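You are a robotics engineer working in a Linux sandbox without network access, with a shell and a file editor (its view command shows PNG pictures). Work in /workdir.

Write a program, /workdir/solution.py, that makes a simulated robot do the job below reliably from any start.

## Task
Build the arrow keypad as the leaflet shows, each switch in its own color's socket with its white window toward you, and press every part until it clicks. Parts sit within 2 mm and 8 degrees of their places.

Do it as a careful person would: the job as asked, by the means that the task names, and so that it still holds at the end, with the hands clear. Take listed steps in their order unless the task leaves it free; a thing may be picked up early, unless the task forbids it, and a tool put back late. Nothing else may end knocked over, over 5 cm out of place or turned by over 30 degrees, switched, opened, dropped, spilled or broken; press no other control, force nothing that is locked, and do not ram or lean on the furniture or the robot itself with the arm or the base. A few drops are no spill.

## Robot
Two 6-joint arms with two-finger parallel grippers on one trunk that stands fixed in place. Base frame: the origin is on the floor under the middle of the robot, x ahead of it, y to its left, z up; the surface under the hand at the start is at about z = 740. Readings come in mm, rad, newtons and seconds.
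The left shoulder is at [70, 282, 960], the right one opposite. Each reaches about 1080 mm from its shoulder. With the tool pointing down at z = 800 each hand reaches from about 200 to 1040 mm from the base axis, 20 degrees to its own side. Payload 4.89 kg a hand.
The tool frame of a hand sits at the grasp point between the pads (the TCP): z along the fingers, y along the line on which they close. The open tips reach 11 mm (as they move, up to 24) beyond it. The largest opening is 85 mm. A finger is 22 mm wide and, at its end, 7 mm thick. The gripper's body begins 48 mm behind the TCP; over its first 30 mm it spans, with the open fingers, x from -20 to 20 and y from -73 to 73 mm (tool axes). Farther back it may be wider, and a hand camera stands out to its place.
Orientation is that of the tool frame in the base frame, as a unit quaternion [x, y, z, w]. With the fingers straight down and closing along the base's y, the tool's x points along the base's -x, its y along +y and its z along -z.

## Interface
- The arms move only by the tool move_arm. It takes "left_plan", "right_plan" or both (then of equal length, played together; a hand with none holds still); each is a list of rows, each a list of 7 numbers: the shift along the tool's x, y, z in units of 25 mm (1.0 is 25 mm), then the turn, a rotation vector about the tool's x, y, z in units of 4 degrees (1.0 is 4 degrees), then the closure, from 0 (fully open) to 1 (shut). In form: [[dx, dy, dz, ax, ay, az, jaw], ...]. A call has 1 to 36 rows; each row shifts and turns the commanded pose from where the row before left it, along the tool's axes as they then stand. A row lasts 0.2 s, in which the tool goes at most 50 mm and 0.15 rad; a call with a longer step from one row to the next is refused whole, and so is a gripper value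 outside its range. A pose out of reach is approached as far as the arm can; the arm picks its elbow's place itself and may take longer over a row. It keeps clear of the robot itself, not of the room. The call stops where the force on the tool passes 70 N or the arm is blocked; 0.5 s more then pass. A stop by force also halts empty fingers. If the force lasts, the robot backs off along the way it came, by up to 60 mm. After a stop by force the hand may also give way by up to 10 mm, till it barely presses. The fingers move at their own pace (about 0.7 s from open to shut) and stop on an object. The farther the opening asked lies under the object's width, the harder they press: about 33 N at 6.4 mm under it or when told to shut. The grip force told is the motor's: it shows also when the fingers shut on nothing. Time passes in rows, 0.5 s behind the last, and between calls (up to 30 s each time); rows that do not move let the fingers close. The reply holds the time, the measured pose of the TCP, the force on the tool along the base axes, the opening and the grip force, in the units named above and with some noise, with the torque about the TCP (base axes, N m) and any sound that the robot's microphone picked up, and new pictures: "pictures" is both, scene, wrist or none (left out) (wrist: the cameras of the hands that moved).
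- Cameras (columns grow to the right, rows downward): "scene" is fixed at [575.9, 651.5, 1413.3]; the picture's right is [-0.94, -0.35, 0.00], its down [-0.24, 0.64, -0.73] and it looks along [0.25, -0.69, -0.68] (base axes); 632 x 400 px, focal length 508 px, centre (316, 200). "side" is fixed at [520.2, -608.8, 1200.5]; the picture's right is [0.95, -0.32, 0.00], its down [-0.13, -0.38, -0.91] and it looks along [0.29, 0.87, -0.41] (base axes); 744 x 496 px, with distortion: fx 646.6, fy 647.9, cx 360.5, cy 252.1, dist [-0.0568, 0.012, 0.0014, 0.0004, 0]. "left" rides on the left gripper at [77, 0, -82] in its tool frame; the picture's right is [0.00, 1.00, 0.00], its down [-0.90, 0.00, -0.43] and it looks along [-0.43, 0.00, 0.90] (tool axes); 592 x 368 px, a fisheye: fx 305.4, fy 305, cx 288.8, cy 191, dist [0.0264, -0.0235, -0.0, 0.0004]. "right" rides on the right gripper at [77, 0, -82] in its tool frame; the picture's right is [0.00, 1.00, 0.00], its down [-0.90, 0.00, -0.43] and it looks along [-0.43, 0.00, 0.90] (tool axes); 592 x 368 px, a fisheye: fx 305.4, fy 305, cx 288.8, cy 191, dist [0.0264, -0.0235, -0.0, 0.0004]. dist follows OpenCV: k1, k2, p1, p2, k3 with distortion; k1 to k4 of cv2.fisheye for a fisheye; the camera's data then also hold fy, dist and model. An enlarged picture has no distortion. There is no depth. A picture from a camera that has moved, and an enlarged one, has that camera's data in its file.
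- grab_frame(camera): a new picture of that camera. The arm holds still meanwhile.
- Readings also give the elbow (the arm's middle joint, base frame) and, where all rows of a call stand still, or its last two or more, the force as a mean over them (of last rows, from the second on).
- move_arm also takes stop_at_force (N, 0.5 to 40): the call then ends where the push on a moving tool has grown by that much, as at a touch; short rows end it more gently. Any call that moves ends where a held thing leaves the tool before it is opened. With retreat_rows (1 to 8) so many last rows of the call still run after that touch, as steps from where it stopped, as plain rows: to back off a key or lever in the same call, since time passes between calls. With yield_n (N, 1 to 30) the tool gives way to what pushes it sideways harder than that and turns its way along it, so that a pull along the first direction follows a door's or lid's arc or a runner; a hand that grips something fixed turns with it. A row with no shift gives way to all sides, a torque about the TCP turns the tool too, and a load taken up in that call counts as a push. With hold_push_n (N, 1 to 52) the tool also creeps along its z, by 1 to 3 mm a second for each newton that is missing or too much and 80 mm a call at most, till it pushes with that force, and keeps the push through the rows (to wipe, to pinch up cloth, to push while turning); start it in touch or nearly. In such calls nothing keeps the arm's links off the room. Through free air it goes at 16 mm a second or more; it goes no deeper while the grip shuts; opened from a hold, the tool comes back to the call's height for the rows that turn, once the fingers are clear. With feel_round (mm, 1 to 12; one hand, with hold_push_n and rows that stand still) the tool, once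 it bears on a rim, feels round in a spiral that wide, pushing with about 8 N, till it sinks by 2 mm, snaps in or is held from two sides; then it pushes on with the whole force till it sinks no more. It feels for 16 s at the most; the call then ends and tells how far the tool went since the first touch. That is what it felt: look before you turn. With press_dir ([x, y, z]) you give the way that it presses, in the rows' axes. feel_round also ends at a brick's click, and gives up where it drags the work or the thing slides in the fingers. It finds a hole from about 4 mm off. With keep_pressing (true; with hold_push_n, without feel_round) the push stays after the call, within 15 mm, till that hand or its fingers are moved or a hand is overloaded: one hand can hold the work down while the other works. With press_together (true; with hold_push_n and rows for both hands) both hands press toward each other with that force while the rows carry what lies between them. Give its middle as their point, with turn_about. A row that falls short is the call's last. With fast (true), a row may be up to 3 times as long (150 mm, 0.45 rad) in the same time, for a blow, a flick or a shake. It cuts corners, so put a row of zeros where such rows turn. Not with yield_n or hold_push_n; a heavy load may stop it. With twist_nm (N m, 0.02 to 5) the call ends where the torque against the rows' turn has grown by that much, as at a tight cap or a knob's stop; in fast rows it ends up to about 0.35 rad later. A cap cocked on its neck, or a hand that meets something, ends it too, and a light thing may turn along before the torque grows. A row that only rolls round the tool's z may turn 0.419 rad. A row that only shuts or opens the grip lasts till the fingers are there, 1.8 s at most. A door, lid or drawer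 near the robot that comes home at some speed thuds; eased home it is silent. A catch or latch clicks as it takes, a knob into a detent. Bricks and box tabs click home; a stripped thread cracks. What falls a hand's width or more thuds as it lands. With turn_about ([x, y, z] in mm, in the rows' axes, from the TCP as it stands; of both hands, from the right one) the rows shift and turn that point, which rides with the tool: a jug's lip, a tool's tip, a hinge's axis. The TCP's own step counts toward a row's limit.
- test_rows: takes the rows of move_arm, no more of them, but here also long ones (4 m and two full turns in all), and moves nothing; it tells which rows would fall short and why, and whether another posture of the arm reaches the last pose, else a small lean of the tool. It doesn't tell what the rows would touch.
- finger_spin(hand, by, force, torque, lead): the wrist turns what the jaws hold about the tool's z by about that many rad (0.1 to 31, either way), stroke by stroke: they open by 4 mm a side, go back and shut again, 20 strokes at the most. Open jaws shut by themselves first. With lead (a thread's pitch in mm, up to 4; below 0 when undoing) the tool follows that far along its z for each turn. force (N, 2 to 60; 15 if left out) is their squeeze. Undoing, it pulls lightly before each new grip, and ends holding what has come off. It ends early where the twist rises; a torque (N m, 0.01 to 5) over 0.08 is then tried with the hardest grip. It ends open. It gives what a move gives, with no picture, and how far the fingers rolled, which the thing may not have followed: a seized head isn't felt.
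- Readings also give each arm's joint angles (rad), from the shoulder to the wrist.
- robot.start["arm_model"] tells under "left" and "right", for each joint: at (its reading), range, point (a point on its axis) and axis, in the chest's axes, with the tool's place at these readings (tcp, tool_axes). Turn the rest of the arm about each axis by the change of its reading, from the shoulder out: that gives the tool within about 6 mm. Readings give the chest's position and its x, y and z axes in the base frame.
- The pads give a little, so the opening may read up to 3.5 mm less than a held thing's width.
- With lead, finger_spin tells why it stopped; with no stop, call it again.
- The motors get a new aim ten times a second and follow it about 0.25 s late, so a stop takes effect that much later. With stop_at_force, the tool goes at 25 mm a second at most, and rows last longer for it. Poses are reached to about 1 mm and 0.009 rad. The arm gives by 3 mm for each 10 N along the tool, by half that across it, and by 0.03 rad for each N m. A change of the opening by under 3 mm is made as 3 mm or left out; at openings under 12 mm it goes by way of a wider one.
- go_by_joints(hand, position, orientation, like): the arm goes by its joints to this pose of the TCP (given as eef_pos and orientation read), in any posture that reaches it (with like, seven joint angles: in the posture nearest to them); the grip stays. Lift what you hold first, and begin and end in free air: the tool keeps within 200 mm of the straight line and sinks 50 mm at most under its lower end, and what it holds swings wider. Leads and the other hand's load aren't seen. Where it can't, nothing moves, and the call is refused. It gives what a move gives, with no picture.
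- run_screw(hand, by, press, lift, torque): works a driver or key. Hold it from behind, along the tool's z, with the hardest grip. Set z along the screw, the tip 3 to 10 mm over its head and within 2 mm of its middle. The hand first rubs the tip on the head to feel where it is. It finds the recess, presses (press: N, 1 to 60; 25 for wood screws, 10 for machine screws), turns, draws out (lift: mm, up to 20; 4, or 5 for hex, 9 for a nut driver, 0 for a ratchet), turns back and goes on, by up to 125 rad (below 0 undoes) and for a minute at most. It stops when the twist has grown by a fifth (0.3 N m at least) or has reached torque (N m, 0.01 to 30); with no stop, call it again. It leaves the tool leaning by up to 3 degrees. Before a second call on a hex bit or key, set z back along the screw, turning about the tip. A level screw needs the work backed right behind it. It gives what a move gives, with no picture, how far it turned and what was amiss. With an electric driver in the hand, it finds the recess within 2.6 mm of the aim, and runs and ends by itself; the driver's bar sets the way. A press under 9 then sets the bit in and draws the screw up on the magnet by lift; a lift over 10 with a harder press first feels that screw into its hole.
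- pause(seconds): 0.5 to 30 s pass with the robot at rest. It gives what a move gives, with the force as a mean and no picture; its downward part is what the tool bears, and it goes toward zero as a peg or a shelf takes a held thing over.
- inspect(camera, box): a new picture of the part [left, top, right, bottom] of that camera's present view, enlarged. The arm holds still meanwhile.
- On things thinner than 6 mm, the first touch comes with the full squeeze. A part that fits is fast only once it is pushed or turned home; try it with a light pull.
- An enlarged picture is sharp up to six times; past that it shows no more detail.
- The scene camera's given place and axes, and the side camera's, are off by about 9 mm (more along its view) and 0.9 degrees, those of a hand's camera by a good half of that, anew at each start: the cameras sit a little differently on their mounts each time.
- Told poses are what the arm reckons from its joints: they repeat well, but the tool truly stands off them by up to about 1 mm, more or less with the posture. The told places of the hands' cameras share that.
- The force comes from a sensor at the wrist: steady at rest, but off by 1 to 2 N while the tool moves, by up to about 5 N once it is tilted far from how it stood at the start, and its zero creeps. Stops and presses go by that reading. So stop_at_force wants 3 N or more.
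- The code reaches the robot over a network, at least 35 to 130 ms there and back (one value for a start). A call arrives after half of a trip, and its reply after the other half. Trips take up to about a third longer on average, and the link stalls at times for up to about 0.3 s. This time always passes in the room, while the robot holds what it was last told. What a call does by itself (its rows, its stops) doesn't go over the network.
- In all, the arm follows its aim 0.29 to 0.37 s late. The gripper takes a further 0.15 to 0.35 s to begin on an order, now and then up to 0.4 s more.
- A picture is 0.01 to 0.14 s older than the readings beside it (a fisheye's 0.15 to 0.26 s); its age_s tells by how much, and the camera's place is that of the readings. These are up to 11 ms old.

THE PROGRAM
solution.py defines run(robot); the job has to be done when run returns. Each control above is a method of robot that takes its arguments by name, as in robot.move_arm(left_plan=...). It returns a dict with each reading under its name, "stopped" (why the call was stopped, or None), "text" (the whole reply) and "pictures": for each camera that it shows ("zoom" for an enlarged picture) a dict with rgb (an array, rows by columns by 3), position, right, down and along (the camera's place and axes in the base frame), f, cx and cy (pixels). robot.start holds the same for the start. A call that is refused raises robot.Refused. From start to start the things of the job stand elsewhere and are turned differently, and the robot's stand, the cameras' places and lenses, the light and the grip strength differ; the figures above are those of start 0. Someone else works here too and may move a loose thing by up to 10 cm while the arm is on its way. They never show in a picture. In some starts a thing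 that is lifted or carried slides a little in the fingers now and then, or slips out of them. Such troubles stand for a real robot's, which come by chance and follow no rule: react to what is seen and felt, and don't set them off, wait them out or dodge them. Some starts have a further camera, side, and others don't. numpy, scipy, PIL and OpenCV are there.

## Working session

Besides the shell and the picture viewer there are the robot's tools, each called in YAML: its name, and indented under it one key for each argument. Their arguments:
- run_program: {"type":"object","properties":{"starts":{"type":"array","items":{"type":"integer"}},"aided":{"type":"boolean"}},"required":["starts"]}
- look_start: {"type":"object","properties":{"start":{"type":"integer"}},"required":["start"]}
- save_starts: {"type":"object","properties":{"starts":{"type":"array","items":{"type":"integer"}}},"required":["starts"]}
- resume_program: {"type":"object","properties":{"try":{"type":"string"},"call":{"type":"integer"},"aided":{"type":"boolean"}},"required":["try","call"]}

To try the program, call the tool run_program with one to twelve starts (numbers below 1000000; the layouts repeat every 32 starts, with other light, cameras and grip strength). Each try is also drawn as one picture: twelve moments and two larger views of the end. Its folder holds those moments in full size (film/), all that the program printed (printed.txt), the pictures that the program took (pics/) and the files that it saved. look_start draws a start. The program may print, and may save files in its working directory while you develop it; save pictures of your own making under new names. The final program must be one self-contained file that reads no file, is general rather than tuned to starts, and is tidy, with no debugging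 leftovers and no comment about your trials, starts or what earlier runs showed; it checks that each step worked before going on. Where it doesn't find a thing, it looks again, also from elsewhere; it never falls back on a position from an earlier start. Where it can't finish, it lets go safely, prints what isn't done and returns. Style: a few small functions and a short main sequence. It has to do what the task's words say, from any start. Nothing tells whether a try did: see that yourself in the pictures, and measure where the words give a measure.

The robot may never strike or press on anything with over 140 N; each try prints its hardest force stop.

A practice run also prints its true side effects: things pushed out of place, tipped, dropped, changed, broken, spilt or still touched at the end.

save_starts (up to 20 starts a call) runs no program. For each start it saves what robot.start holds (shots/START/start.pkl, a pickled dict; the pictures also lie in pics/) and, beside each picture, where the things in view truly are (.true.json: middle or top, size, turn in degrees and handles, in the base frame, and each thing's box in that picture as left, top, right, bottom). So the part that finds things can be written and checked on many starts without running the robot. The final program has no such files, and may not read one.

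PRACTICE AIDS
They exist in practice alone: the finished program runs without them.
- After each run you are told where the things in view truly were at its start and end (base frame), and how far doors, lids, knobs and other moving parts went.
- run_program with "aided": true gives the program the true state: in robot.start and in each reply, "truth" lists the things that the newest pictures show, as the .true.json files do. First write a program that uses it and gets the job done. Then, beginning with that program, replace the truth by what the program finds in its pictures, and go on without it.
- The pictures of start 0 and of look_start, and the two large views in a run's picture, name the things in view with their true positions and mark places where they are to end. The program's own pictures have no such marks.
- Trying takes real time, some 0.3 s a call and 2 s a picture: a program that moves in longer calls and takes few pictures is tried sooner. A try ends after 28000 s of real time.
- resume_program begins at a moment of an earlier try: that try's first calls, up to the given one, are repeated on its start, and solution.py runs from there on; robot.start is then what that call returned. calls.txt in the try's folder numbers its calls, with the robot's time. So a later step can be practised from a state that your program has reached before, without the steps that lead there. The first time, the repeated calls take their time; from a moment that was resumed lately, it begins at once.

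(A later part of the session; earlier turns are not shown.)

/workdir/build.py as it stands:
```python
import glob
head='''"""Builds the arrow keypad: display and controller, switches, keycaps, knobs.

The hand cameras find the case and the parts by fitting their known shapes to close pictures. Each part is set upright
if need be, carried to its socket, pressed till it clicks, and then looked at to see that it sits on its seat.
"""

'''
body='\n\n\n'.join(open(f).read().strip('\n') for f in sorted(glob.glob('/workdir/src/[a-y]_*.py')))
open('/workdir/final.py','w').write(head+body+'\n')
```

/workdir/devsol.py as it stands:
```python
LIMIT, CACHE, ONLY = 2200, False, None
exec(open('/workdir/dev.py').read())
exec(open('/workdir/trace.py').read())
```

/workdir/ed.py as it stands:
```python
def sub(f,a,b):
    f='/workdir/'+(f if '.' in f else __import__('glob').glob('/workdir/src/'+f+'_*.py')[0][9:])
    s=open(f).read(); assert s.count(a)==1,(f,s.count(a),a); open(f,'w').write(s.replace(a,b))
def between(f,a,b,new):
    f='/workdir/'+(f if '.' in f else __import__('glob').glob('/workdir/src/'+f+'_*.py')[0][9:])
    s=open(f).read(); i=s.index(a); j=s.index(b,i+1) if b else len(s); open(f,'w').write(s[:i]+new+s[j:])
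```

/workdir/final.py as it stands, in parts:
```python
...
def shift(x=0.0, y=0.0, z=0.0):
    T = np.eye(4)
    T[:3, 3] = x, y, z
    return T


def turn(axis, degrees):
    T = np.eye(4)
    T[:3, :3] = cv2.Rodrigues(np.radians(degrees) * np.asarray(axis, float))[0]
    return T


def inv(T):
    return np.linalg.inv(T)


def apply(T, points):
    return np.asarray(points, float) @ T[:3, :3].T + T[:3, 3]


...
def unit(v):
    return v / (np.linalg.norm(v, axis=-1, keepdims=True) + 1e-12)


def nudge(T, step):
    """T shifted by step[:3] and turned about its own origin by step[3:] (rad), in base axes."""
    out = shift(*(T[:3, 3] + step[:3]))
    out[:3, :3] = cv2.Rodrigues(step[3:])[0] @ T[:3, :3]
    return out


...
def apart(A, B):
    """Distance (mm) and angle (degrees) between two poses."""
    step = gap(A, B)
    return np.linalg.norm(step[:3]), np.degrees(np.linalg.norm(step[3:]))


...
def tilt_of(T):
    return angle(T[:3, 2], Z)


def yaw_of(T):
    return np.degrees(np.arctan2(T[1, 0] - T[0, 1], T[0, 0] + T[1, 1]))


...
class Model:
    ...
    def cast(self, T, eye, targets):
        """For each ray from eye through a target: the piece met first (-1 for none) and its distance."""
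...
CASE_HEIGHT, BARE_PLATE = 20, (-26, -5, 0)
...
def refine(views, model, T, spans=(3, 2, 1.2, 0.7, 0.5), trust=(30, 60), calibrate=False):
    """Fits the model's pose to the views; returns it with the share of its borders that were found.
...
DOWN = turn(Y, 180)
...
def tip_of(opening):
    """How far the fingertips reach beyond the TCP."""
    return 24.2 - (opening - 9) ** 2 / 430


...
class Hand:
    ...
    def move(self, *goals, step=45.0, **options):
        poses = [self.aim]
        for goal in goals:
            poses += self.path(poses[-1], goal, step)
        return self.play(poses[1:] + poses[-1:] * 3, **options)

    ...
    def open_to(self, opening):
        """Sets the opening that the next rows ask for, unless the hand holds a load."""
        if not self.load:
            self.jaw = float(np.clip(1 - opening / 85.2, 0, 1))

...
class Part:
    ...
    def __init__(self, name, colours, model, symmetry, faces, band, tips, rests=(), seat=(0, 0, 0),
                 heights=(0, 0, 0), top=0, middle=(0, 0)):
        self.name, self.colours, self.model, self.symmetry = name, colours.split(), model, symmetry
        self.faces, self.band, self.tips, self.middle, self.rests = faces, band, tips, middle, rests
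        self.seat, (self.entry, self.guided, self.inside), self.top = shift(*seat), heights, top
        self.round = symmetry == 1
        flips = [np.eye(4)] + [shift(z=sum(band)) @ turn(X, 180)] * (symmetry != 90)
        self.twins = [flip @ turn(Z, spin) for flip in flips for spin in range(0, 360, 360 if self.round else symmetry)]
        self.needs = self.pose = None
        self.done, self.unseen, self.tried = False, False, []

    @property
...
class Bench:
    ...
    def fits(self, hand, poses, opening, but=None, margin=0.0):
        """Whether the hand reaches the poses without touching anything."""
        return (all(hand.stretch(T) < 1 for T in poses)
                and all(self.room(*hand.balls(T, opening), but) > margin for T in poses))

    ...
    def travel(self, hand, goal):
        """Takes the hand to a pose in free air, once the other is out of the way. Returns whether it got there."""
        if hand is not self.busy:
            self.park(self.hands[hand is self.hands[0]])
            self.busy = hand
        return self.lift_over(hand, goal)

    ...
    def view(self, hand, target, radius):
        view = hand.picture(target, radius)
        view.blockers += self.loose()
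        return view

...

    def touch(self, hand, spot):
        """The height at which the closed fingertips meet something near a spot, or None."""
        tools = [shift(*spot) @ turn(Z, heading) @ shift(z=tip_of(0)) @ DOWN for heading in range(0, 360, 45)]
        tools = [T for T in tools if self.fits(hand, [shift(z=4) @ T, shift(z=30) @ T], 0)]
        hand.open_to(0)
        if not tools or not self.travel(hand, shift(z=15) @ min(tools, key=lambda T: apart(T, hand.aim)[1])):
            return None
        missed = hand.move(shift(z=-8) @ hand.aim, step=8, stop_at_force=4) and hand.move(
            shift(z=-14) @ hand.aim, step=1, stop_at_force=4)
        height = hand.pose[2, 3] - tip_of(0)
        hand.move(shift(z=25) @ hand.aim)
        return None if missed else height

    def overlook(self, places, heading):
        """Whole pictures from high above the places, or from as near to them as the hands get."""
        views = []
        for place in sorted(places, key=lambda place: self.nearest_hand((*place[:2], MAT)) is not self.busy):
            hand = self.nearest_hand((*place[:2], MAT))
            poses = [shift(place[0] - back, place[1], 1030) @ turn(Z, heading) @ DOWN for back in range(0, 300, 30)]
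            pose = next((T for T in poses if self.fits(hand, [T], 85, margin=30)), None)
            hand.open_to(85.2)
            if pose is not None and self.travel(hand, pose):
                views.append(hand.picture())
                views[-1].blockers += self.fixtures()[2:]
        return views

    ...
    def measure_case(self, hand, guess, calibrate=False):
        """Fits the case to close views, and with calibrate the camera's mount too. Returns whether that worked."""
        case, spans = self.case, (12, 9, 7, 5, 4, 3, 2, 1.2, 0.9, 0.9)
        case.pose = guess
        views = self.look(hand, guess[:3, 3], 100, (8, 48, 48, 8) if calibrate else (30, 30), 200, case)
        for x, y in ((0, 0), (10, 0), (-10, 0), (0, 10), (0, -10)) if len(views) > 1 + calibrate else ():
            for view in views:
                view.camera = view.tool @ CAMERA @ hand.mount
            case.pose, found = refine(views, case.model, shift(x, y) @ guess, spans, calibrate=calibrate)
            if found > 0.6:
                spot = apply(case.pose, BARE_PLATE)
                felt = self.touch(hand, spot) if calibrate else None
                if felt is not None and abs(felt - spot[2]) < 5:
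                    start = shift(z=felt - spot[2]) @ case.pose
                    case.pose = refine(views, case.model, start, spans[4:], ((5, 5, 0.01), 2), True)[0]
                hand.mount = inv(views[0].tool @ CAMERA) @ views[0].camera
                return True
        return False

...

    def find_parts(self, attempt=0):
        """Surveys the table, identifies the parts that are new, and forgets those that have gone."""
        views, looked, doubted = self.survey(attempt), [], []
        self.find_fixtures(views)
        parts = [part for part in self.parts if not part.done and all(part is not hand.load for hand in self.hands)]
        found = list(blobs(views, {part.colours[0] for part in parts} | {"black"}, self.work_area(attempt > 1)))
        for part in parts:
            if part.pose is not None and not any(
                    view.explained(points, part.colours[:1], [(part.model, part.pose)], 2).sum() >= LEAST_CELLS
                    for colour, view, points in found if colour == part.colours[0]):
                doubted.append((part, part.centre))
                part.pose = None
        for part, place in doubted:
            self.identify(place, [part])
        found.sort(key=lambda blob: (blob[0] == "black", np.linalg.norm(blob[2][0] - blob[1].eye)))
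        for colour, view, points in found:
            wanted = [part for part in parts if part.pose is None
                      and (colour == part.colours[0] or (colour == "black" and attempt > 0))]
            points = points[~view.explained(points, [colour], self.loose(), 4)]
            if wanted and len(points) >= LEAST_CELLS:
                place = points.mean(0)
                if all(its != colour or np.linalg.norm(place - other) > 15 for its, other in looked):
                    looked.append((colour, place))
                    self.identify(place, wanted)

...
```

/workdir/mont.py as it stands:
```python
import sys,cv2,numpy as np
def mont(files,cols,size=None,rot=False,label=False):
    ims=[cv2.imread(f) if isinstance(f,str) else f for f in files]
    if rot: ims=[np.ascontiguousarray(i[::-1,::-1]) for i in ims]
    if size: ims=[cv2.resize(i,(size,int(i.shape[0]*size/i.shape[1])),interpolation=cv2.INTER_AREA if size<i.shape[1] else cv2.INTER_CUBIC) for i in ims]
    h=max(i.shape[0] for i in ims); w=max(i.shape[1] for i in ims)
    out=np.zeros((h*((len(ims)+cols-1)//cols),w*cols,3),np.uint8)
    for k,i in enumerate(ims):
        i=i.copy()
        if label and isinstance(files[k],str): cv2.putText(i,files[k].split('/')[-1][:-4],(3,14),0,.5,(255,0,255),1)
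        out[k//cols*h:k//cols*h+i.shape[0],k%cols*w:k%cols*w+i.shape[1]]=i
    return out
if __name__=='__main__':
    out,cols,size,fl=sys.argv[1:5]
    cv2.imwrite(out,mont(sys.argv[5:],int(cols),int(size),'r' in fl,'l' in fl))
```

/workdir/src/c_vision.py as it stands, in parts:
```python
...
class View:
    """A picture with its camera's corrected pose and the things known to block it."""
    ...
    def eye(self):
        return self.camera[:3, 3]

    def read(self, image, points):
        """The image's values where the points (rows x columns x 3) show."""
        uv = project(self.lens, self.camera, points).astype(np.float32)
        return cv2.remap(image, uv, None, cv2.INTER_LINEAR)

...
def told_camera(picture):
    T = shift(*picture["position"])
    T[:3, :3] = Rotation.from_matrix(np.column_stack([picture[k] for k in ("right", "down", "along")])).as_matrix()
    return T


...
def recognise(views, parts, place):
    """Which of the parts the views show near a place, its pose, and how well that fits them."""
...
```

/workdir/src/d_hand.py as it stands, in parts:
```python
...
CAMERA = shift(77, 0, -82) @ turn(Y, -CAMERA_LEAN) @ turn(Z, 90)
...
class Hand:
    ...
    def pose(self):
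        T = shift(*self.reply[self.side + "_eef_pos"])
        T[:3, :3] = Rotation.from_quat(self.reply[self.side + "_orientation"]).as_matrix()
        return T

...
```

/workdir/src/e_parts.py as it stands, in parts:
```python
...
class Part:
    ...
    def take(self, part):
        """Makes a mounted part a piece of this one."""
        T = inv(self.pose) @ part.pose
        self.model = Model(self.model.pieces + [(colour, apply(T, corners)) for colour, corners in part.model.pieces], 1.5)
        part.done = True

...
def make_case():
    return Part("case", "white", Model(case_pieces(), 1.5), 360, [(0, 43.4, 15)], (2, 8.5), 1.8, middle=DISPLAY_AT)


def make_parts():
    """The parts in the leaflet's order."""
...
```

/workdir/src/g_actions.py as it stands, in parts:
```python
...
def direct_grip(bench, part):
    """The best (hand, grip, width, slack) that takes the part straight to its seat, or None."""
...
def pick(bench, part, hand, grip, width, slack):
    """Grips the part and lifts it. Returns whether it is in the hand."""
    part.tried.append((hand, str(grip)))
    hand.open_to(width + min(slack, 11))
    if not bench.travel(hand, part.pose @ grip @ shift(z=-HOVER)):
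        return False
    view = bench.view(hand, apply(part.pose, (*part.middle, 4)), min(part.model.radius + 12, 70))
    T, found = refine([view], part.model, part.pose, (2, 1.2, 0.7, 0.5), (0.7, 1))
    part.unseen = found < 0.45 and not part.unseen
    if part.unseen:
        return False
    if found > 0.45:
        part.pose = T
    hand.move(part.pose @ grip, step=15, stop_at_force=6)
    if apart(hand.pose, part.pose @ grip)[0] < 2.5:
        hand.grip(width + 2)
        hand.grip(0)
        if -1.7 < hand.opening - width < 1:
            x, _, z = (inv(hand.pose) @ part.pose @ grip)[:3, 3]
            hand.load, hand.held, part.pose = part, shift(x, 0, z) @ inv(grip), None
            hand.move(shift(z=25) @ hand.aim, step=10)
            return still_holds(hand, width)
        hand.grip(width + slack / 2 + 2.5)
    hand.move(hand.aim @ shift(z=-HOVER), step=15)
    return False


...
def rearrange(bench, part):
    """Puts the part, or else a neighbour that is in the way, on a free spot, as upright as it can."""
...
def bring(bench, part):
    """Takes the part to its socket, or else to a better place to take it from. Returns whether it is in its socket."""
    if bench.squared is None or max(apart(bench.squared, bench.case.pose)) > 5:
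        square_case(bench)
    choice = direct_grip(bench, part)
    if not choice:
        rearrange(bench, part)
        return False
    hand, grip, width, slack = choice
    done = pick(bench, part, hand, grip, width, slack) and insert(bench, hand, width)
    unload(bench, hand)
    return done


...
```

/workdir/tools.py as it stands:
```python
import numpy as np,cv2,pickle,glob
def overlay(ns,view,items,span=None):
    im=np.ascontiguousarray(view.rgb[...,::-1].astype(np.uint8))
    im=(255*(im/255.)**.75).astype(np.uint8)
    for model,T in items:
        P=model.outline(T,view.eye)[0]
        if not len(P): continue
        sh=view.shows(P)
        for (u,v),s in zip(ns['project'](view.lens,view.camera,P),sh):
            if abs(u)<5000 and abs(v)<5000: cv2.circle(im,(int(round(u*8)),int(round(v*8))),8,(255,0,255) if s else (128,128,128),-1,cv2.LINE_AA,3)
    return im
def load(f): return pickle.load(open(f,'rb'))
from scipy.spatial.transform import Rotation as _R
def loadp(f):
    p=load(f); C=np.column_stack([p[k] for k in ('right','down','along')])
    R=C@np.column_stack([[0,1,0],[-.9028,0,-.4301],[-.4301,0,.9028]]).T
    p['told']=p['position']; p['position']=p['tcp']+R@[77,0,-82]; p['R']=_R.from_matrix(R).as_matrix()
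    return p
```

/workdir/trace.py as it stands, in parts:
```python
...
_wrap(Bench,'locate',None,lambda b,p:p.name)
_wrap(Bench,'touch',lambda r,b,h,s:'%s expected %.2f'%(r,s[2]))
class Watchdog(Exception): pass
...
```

View /workdir/v/a.png

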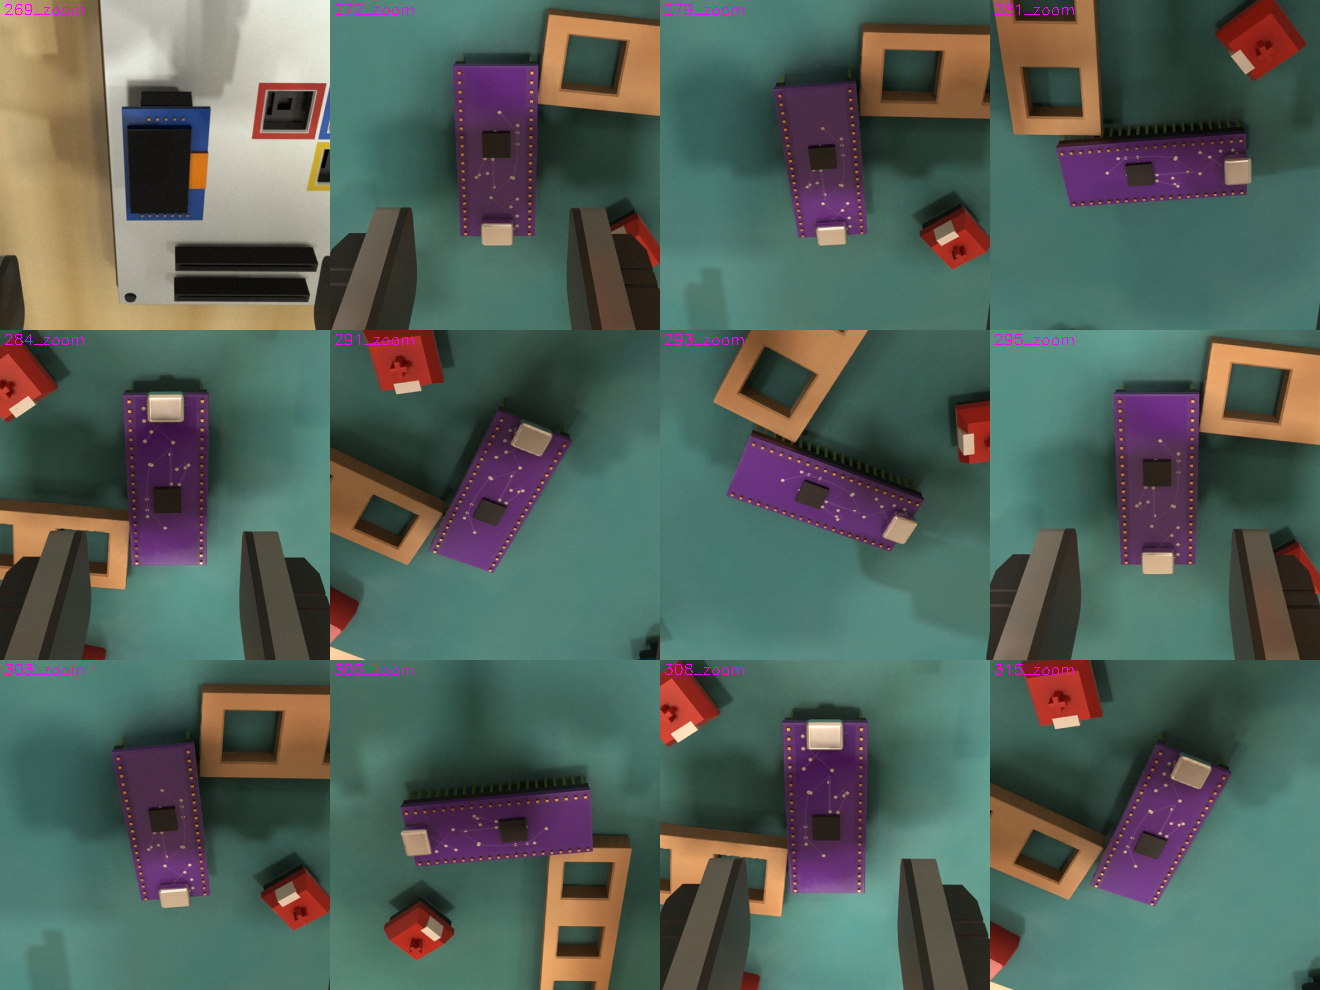

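View /workdir/v/b.png

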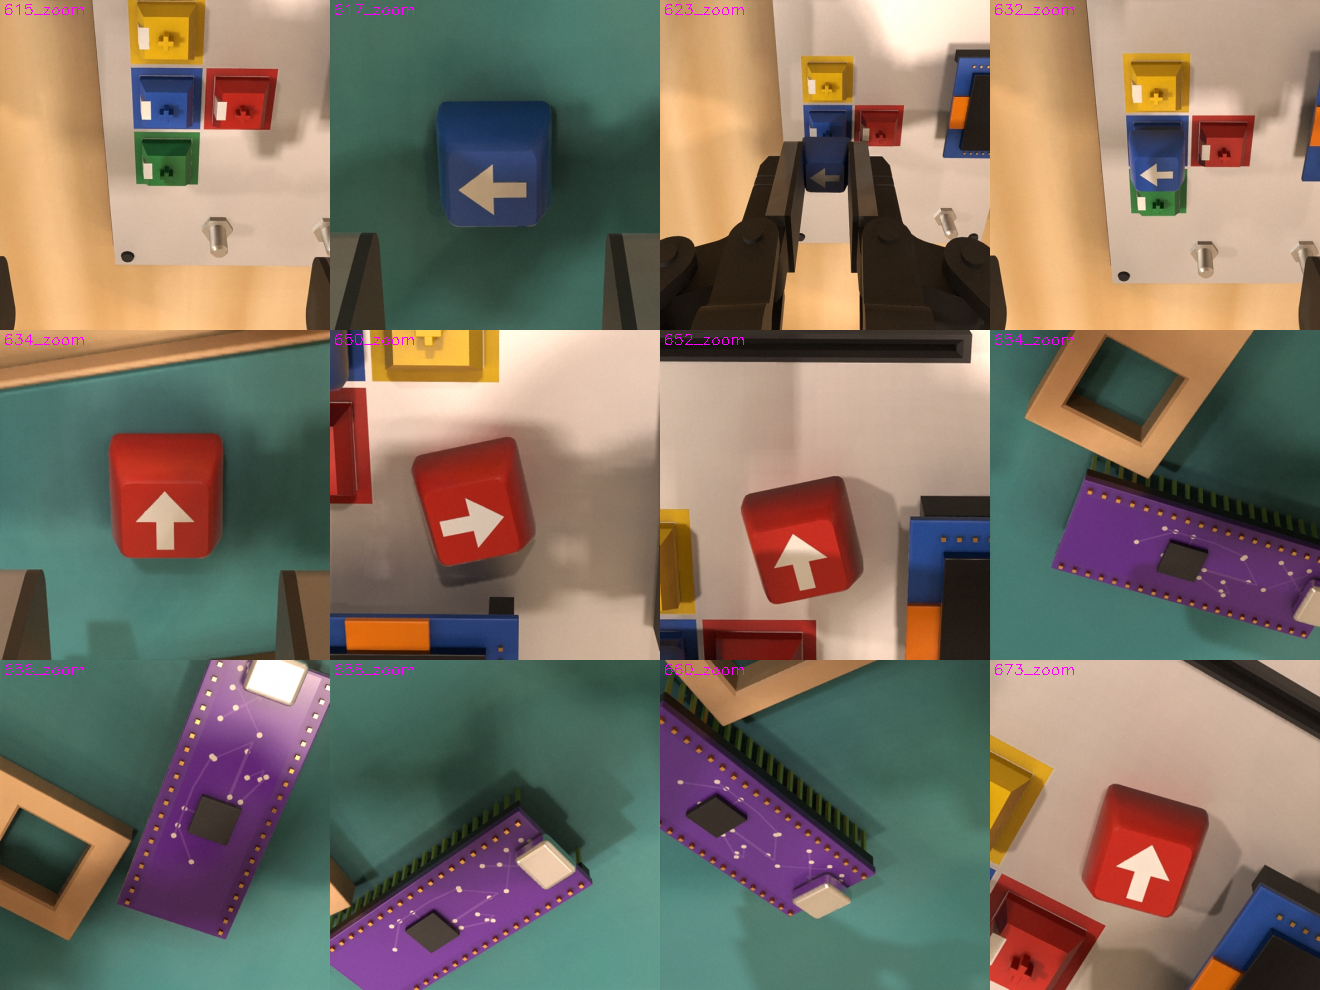

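```bash
cd /workdir; cp devsol.py solution.py; cat dev.py | head -40
```

```text
import glob as _g
for _f in sorted(_g.glob('/workdir/src/[a-y]_*.py')): exec(compile(open(_f).read(),_f,'exec'))
import sys; sys.path.insert(0,'/workdir')
from tools import overlay,load
from mont import mont
import pickle,glob,time
def ps(T):
    if T is None: return 'None'
    g=gap(np.eye(4),T); return '[%.1f %.1f %.1f|%.1f %.1f %.1f]'%(*g[:3],*np.degrees(g[3:]))
```

run_program:
  starts: [118]

```text
start 118: the program ran to its end; ended at 1597 s after 665 calls; force stops 0; side effects: none; picture: runs/026_start118/film.png
truly, at the start (base frame, mm): keypad case middle [644.0, 63.0, 762.0], turned 88.0 degrees; purple controller module middle [774.0, 189.0, 757.0], turned -85.0 degrees; display module middle [896.0, 109.0, 756.0], turned 75.0 degrees; blue key switch middle [737.0, 100.0, 759.0], turned -48.0 degrees; red key switch middle [799.0, 228.0, 759.0], turned -51.0 degrees; yellow key switch middle [707.0, 308.0, 759.0], turned -138.0 degrees; green key switch middle [928.0, 258.0, 749.0], turned -10.0 degrees; blue keycap middle [875.0, 267.0, 756.0], turned 14.0 degrees; red keycap middle [698.0, 214.0, 756.0], turned 80.0 degrees; yellow keycap middle [884.0, 49.0, 756.0], turned 25.0 degrees; green keycap middle [789.0, 299.0, 756.0], turned -177.0 degrees; knurled knob middle [692.0, -111.0, 758.0], turned -137.0 degrees; knurled knob middle [882.0, -93.0, 758.0], turned -111.0 degrees; blue usb lead middle [740.0, 440.0, 743.0]; blue serial card middle [733.0, -192.0, 781.0], turned 180.0 degrees; blue usb plug middle [842.0, 408.0, 745.0], turned -90.0 degrees
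truly, at the end (base frame, mm): keypad case middle [569.0, 78.0, 756.0], turned -90.0 degrees; purple controller module middle [776.0, 178.0, 757.0], turned -88.0 degrees; display module middle [600.0, 80.0, 769.0], turned -90.0 degrees; blue key switch middle [539.0, 66.0, 761.0], turned -90.0 degrees; red key switch middle [561.0, 66.0, 761.0], turned -90.0 degrees; yellow key switch middle [539.0, 88.0, 761.0], turned -90.0 degrees; green key switch middle [539.0, 44.0, 761.0], turned -90.0 degrees; blue keycap middle [539.0, 66.0, 773.0], turned -90.0 degrees; red keycap middle [561.0, 66.0, 773.0], turned -90.0 degrees; yellow keycap middle [539.0, 88.0, 773.0], turned -90.0 degrees; green keycap middle [539.0, 44.0, 773.0], turned -90.0 degrees; knurled knob middle [557.0, 14.0, 771.0], turned -107.0 degrees; knurled knob middle [597.0, 14.0, 771.0], turned -170.0 degrees
The controller is not mounted: it didn't go home.
Not done: controller
```

```bash
cd /workdir; cp keep/solution_024.py solution.py; awk '/==== controller/,/==== blue switch/' runs/026_start118/log.txt | cut -c1-170 | head -70; grep -n "find_parts ->" runs/026_start118/log.txt | head -3
```

```text
 337 install ==== controller
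 337  pick controller left w21 slack 18 lean 0 roll -13
 340   refine -> pick found 0.82 d[0.1 0.1 0.1|-0.1 0.3 -0.0] k028
 345   grip -> closed w0.0
 347  pick -> w32.8 FAILED
 347  locate controller
 354   recognise -> controller 0.92 at [773. 188. 757.] tilt 0 yaw -85 of 1 k029
 354  pick controller left w21 slack 18 lean 0 roll 167
 361   refine -> pick found 0.86 d[0.1 0.1 0.4|0.1 -0.2 0.0] k030
 365   grip -> closed w0.0
 368  pick -> w32.8 FAILED
 368  locate controller
 375   recognise -> controller 0.90 at [773. 188. 757.] tilt 0 yaw -85 of 1 k031
 375  pick controller left w21 slack 18 lean 0 roll -13
 379   refine -> pick found 0.93 d[0.2 0.4 0.2|-0.1 0.7 -0.1] k032
 385   grip -> closed w0.0
 388  pick -> w32.8 FAILED
 388  locate controller
 395   recognise -> controller 0.92 at [774. 188. 758.] tilt 0 yaw -83 of 1 k033
 395  pick controller left w21 slack 18 lean 0 roll 165
 404   refine -> pick found 0.85 d[0.2 0.1 -0.1|0.0 -0.2 0.0] k034
 410   grip -> closed w0.0
 412  pick -> w32.8 FAILED
 412  locate controller
 419   recognise -> controller 0.90 at [774. 188. 757.] tilt 0 yaw -83 of 1 k035
 419  pick controller left w21 slack 18 lean 0 roll -15
 423   refine -> pick found 0.95 d[0.3 0.2 0.5|-0.1 0.5 -0.1] k036
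 429   grip -> closed w0.0
 434  pick -> w32.8 FAILED
 434  locate controller
 442   recognise -> controller 0.92 at [774. 188. 757.] tilt 0 yaw -83 of 1 k037
 442  pick controller left w21 slack 18 lean 0 roll 165
 451   refine -> pick found 0.86 d[-0.1 -0.1 0.4|0.1 -0.1 -0.0] k038
 458   grip -> closed w0.0
 462  pick -> w32.8 FAILED
 462  locate controller
 473   recognise -> controller 0.89 at [774. 188. 757.] tilt 0 yaw -83 of 1 k039
 473  pick controller left w21 slack 18 lean 0 roll -15
 478   refine -> pick found 0.95 d[0.2 0.3 0.3|-0.1 0.5 -0.1] k040
 486   grip -> closed w0.0
 490  pick -> w32.8 FAILED
 490  locate controller
 500   recognise -> controller 0.92 at [774. 188. 757.] tilt 0 yaw -83 of 1 k041
 500  pick controller left w21 slack 18 lean 0 roll 165
 511   refine -> pick found 0.86 d[-0.0 -0.1 0.4|0.1 -0.1 0.0] k042
 517   grip -> closed w0.0
 521  pick -> w32.8 FAILED
 521  locate controller
 529   recognise -> controller 0.89 at [774. 188. 757.] tilt 0 yaw -83 of 1 k043
 529  pick controller left w21 slack 18 lean 0 roll -15
 533   refine -> pick found 0.95 d[0.1 0.0 0.3|-0.0 0.4 -0.1] k044
 539   grip -> closed w0.0
 544  pick -> w32.8 FAILED
 544  locate controller
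 553   recognise -> controller 0.92 at [775. 188. 757.] tilt 0 yaw -83 of 1 k045
 553  pick controller left w21 slack 18 lean 0 roll 165
 563   refine -> pick found 0.86 d[-0.3 -0.4 0.5|0.1 -0.1 0.0] k046
 570   grip -> closed w0.0
 574  pick -> w32.8 FAILED
 574  locate controller
 583   recognise -> controller 0.89 at [775. 187. 757.] tilt 0 yaw -83 of 1 k047
 583  pick controller left w21 slack 18 lean 0 roll -15
 588   refine -> pick found 0.95 d[0.1 0.2 0.3|0.0 0.5 -0.1] k048
 595   grip -> closed w0.0
 598  pick -> w32.8 FAILED
 598  locate controller
 606   recognise -> controller 0.91 at [774. 187. 758.] tilt 0 yaw -83 of 1 k049
 606  pick controller left w21 slack 18 lean 0 roll 166
 615   refine -> pick found 0.88 d[-0.0 -0.1 0.1|0.1 -0.2 0.0] k050
 621   grip -> closed w0.0
29: 267 find_parts -> mat [793.9 89.7 750.0|0.0 0.0 -1.7] leaflet [170.2 -2.8 -10.0|-0.0 -0.0 4.7] missing []
209: 965  find_parts -> mat [796.4 90.5 750.0|0.0 0.0 -1.1] leaflet [167.6 2.7 -10.0|-0.0 -0.0 4.1] missing []
256:1167   find_parts -> mat [796.3 90.4 750.0|0.0 -0.0 -1.1] leaflet [169.8 -1.2 -10.0|-0.0 0.0 4.1] missing []
```

```bash
cd /workdir; awk '/==== controller/{exit} {print}' runs/026_start118/log.txt | cut -c1-190; awk '/==== blue switch/,0' runs/026_start118/log.txt | cut -c1-170 | head -40
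```

```text
  31 survey -> 4 views k001
  34 spot_case -> [648.0 62.0 767.0|0.0 0.0 90.0]
  55 refine -> measure_case found 0.77 d[-4.3 0.5 -1.6|-0.1 -7.3 -2.5] k002
  61 play -> touch l [4] w0.0 F[ 1 -1  1] at [648.  36. 791.] miss 8.3 STOP: 9 : the force on the to 
  63 touch -> 767.1883720930233 expected 766.06
  63 refine -> measure_case found 0.76 d[-0.0 -0.0 -0.0|-0.0 0.0 -0.0] k003
  63 measure_case -> True left [643.6 62.4 766.6|-5.8 -5.6 87.4] mount [4.0 -2.1 1.1|0.2 -0.1 -0.1]
  92 refine -> measure_case found 0.80 d[0.0 0.0 -1.4|-0.1 0.0 0.0] k004
  99 play -> touch r [4] w0.0 F[-1  0  1] at [647.  36. 791.] miss 7.6 STOP: 11 : the force on the t 
 100 touch -> 766.5883720930233 expected 765.81
 101 refine -> measure_case found 0.80 d[-0.1 0.1 -0.0|-0.0 0.0 0.0] k005
 101 measure_case -> True right [643.5 62.6 765.9|-5.8 -5.6 87.4] mount [-2.9 -4.1 2.1|0.2 0.3 -0.1]
 101 find_parts ()
 124  survey -> 4 views k006
 137  recognise -> red keycap 0.98 at [698. 214. 757.] tilt 0 yaw 80 of 2 k007
 146  recognise -> green keycap 0.96 at [789. 299. 757.] tilt 0 yaw -177 of 2 k008
 154  recognise -> controller 0.91 at [773. 189. 758.] tilt 0 yaw -85 of 1 k009
 161  recognise -> red switch 0.97 at [799. 228. 760.] tilt 0 yaw -51 of 1 k010
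 168  recognise -> blue switch 0.93 at [737. 100. 760.] tilt 0 yaw -48 of 3 k011
 177  recognise -> blue keycap 1.00 at [875. 267. 757.] tilt 0 yaw 13 of 2 k012
 189  recognise -> display 0.38 at [840. 412. 744.] tilt 164 yaw -3 of 1 k013
 201  recognise -> yellow keycap 1.01 at [884.  49. 757.] tilt 0 yaw 25 of 2 k014
 212  recognise -> green switch 0.88 at [928. 258. 750.] tilt 0 yaw -10 of 1 k015
 225  recognise -> display 0.09 at [703.  68. 757.] tilt 75 yaw 64 of 1 k016
 234  recognise -> yellow switch 0.96 at [707. 308. 760.] tilt 0 yaw -138 of 1 k017
 243  recognise -> display 0.98 at [896. 108. 757.] tilt 0 yaw 75 of 1 k018
 258  recognise -> front knob 0.98 at [ 691. -111.  758.] tilt 0 yaw 2 of 2 k019
 267  recognise -> back knob 0.98 at [882. -93. 758.] tilt 0 yaw 0 of 1 k020
 267 find_parts -> mat [793.9 89.7 750.0|0.0 0.0 -1.7] leaflet [170.2 -2.8 -10.0|-0.0 -0.0 4.7] missing []
 267 install ==== display
 269  pick case left w43 slack 18 lean 7 roll -20
 280   refine -> pick found 0.75 d[0.2 -0.2 0.3|0.1 -0.1 -0.1] k021
 285   grip -> closed w42.4
 287  pick -> w42.4
 287  set_down [568.  78. 760.] tilt 0 lean 0
 297   play -> set_down l [3] w42.4 F[ 1  0 -2] at [599.  80. 785.] miss 1.6 STOP: 8 : the force on the to 
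 306  refine -> measure_case found 0.79 d[0.6 0.0 -0.1|0.0 0.3 -0.1] k022
 306  measure_case -> True left [568.7 77.6 760.7|-0.3 0.3 -90.1] mount [4.0 -2.1 1.1|0.2 -0.1 -0.1]
 307  pick display left w26 slack 18 lean 0 roll -87
 312   refine -> pick found 0.97 d[0.1 0.2 0.0|-0.0 0.2 0.1] k023
 317   grip -> closed w26.0
 318  pick -> w26.0
 324  refine -> sight_load found 0.88 d[-0.0 0.3 0.2|-0.4 -0.1 0.2] k024
 324  refine -> sight_case found 0.75 d[-0.3 0.0 0.3|0.0 -0.3 0.0] k025
 327  play -> push_in l [True, 20] w26.0 F[ 1 -2  3] rel [0.4 -0.2 6.1|0.0 0.1 0.1]  
 331  play -> push_in l [23] w26.0 F[-6  3 22] rel [0.5 0.1 -0.5|0.4 0.1 0.1]  heard: snap
 337  refine -> sight_case found 0.86 d[0.4 0.2 -0.1|0.1 -0.1 0.0] k026
 337  refine -> looks_seated found 0.89 d[0.2 -0.0 -0.1|0.1 -0.6 -0.0] k027
 337  height_in_socket -> 0.02
 802 install ==== blue switch
 803  pick blue switch left w16 slack 18 lean 0 roll -57
 806   refine -> pick found 1.00 d[-0.0 -0.2 0.3|0.2 -0.1 0.0] k067
 811   grip -> closed w15.6
 812  pick -> w15.6
 818  refine -> sight_load found 0.82 d[-0.0 0.0 0.5|0.0 0.4 0.2] k068
 818  refine -> sight_case found 0.86 d[0.0 -0.5 0.1|0.0 -0.1 0.0] k069
 823  play -> push_in l [True, 20] w15.6 F[2 1 2] rel [-0.0 -0.5 1.5|0.0 0.1 -0.2]  
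 838  play -> press l [26] w0.0 F[-5  3 25] tip [ 12.  -30.2   8.6]  heard: snap
 844  refine -> sight_case found 0.91 d[-0.3 0.1 0.0|-0.1 0.2 -0.0] k070
 844  refine -> looks_seated found 0.83 d[0.0 0.0 0.2|0.1 -0.6 -0.1] k071
 844  height_in_socket -> 0.29
 844 install ==== red switch
 844  pick red switch left w16 slack 18 lean 0 roll -43
 849   refine -> pick found 1.00 d[-0.1 0.2 0.3|0.0 -0.1 0.0] k072
 855   grip -> closed w15.6
 857  pick -> w15.6
 865  refine -> sight_load found 0.80 d[-0.0 0.0 0.1|0.3 0.2 -0.1] k073
 865  refine -> sight_case found 0.87 d[0.2 0.0 -0.2|-0.0 -0.1 0.0] k074
 871  play -> push_in l [True, 20] w15.6 F[-1  0  4] rel [0.1 -0.1 1.5|0.2 0.1 -0.1]  
 889  play -> press l [26] w0.0 F[-6  0 24] tip [12.6 -7.6  8.5]  heard: snap
 895  refine -> sight_case found 0.88 d[-0.0 0.0 0.1|0.0 0.1 -0.0] k075
 895  refine -> looks_seated found 0.68 d[-0.0 0.0 0.1|0.0 -0.2 -0.0] k076
 895  height_in_socket -> 0.07
 895 install ==== yellow switch
 895  pick yellow switch left w16 slack 18 lean 0 roll -40
 899   refine -> pick found 0.97 d[-0.1 -0.1 0.2|-0.0 -0.1 0.0] k077
 905   grip -> closed w15.6
 907  pick -> w15.6
 915  refine -> sight_load found 0.82 d[-0.0 0.1 -0.1|-2.2 -1.2 0.1] k078
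 915  held change [-0.3 0.1 0.1|1.3 2.2 -0.1] True
 915  refine -> sight_case found 0.80 d[0.1 0.2 -0.1|-0.1 -0.1 0.0] k079
 922  play -> push_in l [True, 20] w15.6 F[ 0 -1  4] rel [0.0 -0.2 1.3|-0.1 0.1 -0.2]  
 937  play -> press l [26] w0.0 F[-6  4 27] tip [ -9.6 -29.8   8.7]  heard: snap
 943  refine -> sight_case found 0.94 d[-0.1 -0.3 0.2|-0.1 0.1 -0.0] k080
 943  refine -> looks_seated found 0.66 d[-0.0 -0.0 -0.0|0.1 -0.0 -0.2] k081
 943  height_in_socket -> -0.03
 943 install ==== green switch
 943  find_parts ()
 962   survey -> 4 views k082
```

```bash
cd /workdir; cat tools.py | head -40; cat runs/025_start118/pics/650_zoom.json; cat > t4.py <<'E'
exec(open('dev.py').read())
import json
def pic(n):
    d=json.load(open(f'runs/025_start118/pics/{n}.json')); d['rgb']=cv2.imread(f'runs/025_start118/pics/{n}.png')[...,::-1].copy(); return d
mount=nudge(np.eye(4),np.r_[4.0,-2.1,1.1,np.radians([.2,-.1,-.1])])
case=make_case(); parts=make_parts(); case.pose=shift(570,72.4,760.7)@turn(Z,-90)
for p in parts:
    if p.name in('display','blue switch','red switch','yellow switch','green switch','blue keycap'):
        p.pose=case.pose@p.seat; case.take(p)
cap=[p for p in parts if p.name=='red keycap'][0]
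for names in (('650_zoom','652_zoom'),('673_zoom','675_zoom')):
    views=[]
    for n in names:
        P=pic(n); views.append(View(P,told_camera(P)@inv(CAMERA),mount,[(case.model,case.pose)]))
    # where were they aimed?
    A=np.zeros((3,3));b=np.zeros(3)
    for v in views:
        r=v.camera[:3,2]; M=np.eye(3)-np.outer(r,r); A+=M; b+=M@v.eye
    aim=np.linalg.solve(A,b); print('aim',aim.round())
    for z in (753,758,762,766,770):
        (p,T),s=recognise(views,[cap],np.r_[aim[:2],z]); print(z,round(s,2),apply(T,p.model.centre).round(1),round(tilt_of(T)),round(yaw_of(T)))
E
python3 t4.py
```

```text
import numpy as np,cv2,pickle,glob
def overlay(ns,view,items,span=None):
    im=np.ascontiguousarray(view.rgb[...,::-1].astype(np.uint8))
    im=(255*(im/255.)**.75).astype(np.uint8)
    for model,T in items:
        P=model.outline(T,view.eye)[0]
        if not len(P): continue
        sh=view.shows(P)
        for (u,v),s in zip(ns['project'](view.lens,view.camera,P),sh):
            if abs(u)<5000 and abs(v)<5000: cv2.circle(im,(int(round(u*8)),int(round(v*8))),8,(255,0,255) if s else (128,128,128),-1,cv2.LINE_AA,3)
    return im
def load(f): return pickle.load(open(f,'rb'))
from scipy.spatial.transform import Rotation as _R
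def loadp(f):
    p=load(f); C=np.column_stack([p[k] for k in ('right','down','along')])
    R=C@np.column_stack([[0,1,0],[-.9028,0,-.4301],[-.4301,0,.9028]]).T
    p['told']=p['position']; p['position']=p['tcp']+R@[77,0,-82]; p['R']=_R.from_matrix(R).as_matrix()
    return p
{"position": [512.8, 91.9, 906.0], "right": [-0.0029, 1.0, -0.0017], "down": [0.9252, 0.0033, 0.3795], "along": [0.3795, -0.0004, -0.9253], "f": 1604.2, "cx": 327.3, "cy": 273.6, "age_s": 0.221}aim [577.  94. 747.]
753 0.03 [577.   94.  759.1] 0 0
758 0.95 [571.1  89.  768.1] 0 13
762 0.96 [571.1  89.  768.1] 0 13
766 0.96 [571.1  89.  768.1] 0 13
770 0.96 [571.1  89.  768.1] 0 13
aim [573.  93. 746.]
753 0.95 [570.9  89.  768.3] 0 13
758 0.96 [570.9  89.  768.3] 0 13
762 0.96 [570.9  89.  768.3] 0 13
766 0.96 [570.9  89.  768.3] 0 13
770 0.96 [570.9  89.  768.3] 0 13
```

```bash
cd /workdir; python3 - <<'E'
from ed import *
between('f','    def touch(self, hand, spot):','    def overlook(','''    def touch(self, hand, spot):
        """How far above a spot's pose, along its z, the closed fingertips meet something; or None."""
        tools = [spot @ turn(Z, heading) @ shift(z=tip_of(0)) @ DOWN for heading in range(0, 360, 45)]
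        tools = [T for T in tools if self.fits(hand, [T @ shift(z=-4), T @ shift(z=-30)], 0)]
        hand.open_to(0)
        if not tools or not self.travel(hand, min(tools, key=lambda T: apart(T, hand.aim)[1]) @ shift(z=-15)):
            return None
        missed = all(hand.move(hand.aim @ shift(z=way), step=step, stop_at_force=4) for way, step in ((8, 8), (14, 1)))
        height = apply(inv(spot) @ hand.pose, tip_of(0) * Z)[2]
        hand.move(hand.aim @ shift(z=-25))
        return None if missed else height

''')
sub('f','''                spot = apply(case.pose, BARE_PLATE)
                felt = self.touch(hand, spot) if calibrate else None
                if felt is not None and abs(felt - spot[2]) < 5:
                    start = shift(z=felt - spot[2]) @ case.pose
                    case.pose = refine(views, case.model, start, spans[4:], ((5, 5, 0.01), 2), True)[0]
''','''                felt = self.touch(hand, case.pose @ shift(*BARE_PLATE)) if calibrate else None
                if felt is not None and abs(felt) < 5:
                    case.pose = refine(views, case.model, shift(z=felt) @ case.pose, spans[4:], ((5, 5, 0.01), 2), True)[0]
''')
sub('f','''                place = points.mean(0)
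                if all(its''','''                place = self.above_case(view.eye, points.mean(0))
                if all(its''')
sub('f','''    def find_parts(self, attempt=0):''','''    def above_case(self, eye, place):
        """The place, or the point over the case where the case cuts the line of sight to it."""
        distance = self.case.model.cast(self.case.pose, eye, [place])[1][0]
        return eye + unit(place - eye) * min(np.linalg.norm(place - eye), distance - 8)

    def find_parts(self, attempt=0):''')
sub('e','''        self.done, self.unseen, self.tried = False, False, []
''','''        self.done, self.unseen, self.tried, self.misses = False, False, [], 0
''')
sub('g','''    """Grips the part and lifts it. Returns whether it is in the hand."""
    part.tried.append((hand, str(grip)))
''','''    """Grips the part, deeper after repeated misses, and lifts it. Returns whether it is in the hand."""
    part.tried.append((hand, str(grip)))
    grip = grip @ shift(z=0.8 * np.clip(part.misses - 1, 0, 2))
    part.misses += 1
''')
sub('g','''            hand.load, hand.held, part.pose = part, shift(x, 0, z) @ inv(grip), None
''','''            hand.load, hand.held, part.pose, part.misses = part, shift(x, 0, z) @ inv(grip), None, 0
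''')
sub('g','''    choice = direct_grip(bench, part)
    if not choice:
        rearrange(bench, part)
''','''    choice = part.misses < 4 and direct_grip(bench, part)
    if not choice:
        part.misses = 0
        rearrange(bench, part)
''')
sub('trace.py',"'%s expected %.2f'%(r,s[2])","'%s expected %.2f'%(r,s[2,3])")
E
python3 build.py; awk 'length>125{print FNR": "$0}' final.py; grep -n "def pick" -A32 src/g_actions.py
# z bias in earlier logged runs vs. tilt of the case
for d in runs/02[123]_start*; do [ -f $d/log.txt ] && echo $(basename $d) $(grep -m1 "measure_case -> True" $d/log.txt | sed 's/.*True \(\w*\) \[[^|]*|\([^ ]*\) \([^ ]*\).*/\1 \2 \3/') $(grep "closed w0.0" $d/log.txt | wc -l); done | awk '($3>2||$3<-2||$4>2||$4<-2||$5>0)'
```

```text
86:def pick(bench, part, hand, grip, width, slack):
87-    """Grips the part, deeper after repeated misses, and lifts it. Returns whether it is in the hand."""
88-    part.tried.append((hand, str(grip)))
89-    grip = grip @ shift(z=0.8 * np.clip(part.misses - 1, 0, 2))
90-    part.misses += 1
91-    hand.open_to(width + min(slack, 11))
92-    if not bench.travel(hand, part.pose @ grip @ shift(z=-HOVER)):
93-        return False
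94-    view = bench.view(hand, apply(part.pose, (*part.middle, 4)), min(part.model.radius + 12, 70))
95-    T, found = refine([view], part.model, part.pose, (2, 1.2, 0.7, 0.5), (0.7, 1))
96-    part.unseen = found < 0.45 and not part.unseen
97-    if part.unseen:
98-        return False
99-    if found > 0.45:
100-        part.pose = T
101-    hand.move(part.pose @ grip, step=15, stop_at_force=6)
102-    if apart(hand.pose, part.pose @ grip)[0] < 2.5:
103-        hand.grip(width + 2)
104-        hand.grip(0)
105-        if -1.7 < hand.opening - width < 1:
106-            x, _, z = (inv(hand.pose) @ part.pose @ grip)[:3, 3]
107-            hand.load, hand.held, part.pose, part.misses = part, shift(x, 0, z) @ inv(grip), None, 0
108-            hand.move(shift(z=25) @ hand.aim, step=10)
109-            return still_holds(hand, width)
110-        hand.grip(width + slack / 2 + 2.5)
111-    hand.move(hand.aim @ shift(z=-HOVER), step=15)
112-    return False
113-
114-
115-def still_holds(hand, width):
116-    """Whether the load is still between the fingers; if not, the hand is free again."""
117-    if hand.opening < width - 6:
118-        hand.load = None
021_start35 right 1.0 -4.8 0
021_start54 left -5.7 -5.5 0
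022_start36 left -3.0 -4.1 0
023_start46 right 1.8 -5.0 0
```

```bash
cd /workdir; rm -rf runs/026*/pics runs/025*/pics; cp devsol.py solution.py
```

```text
(no output)
```

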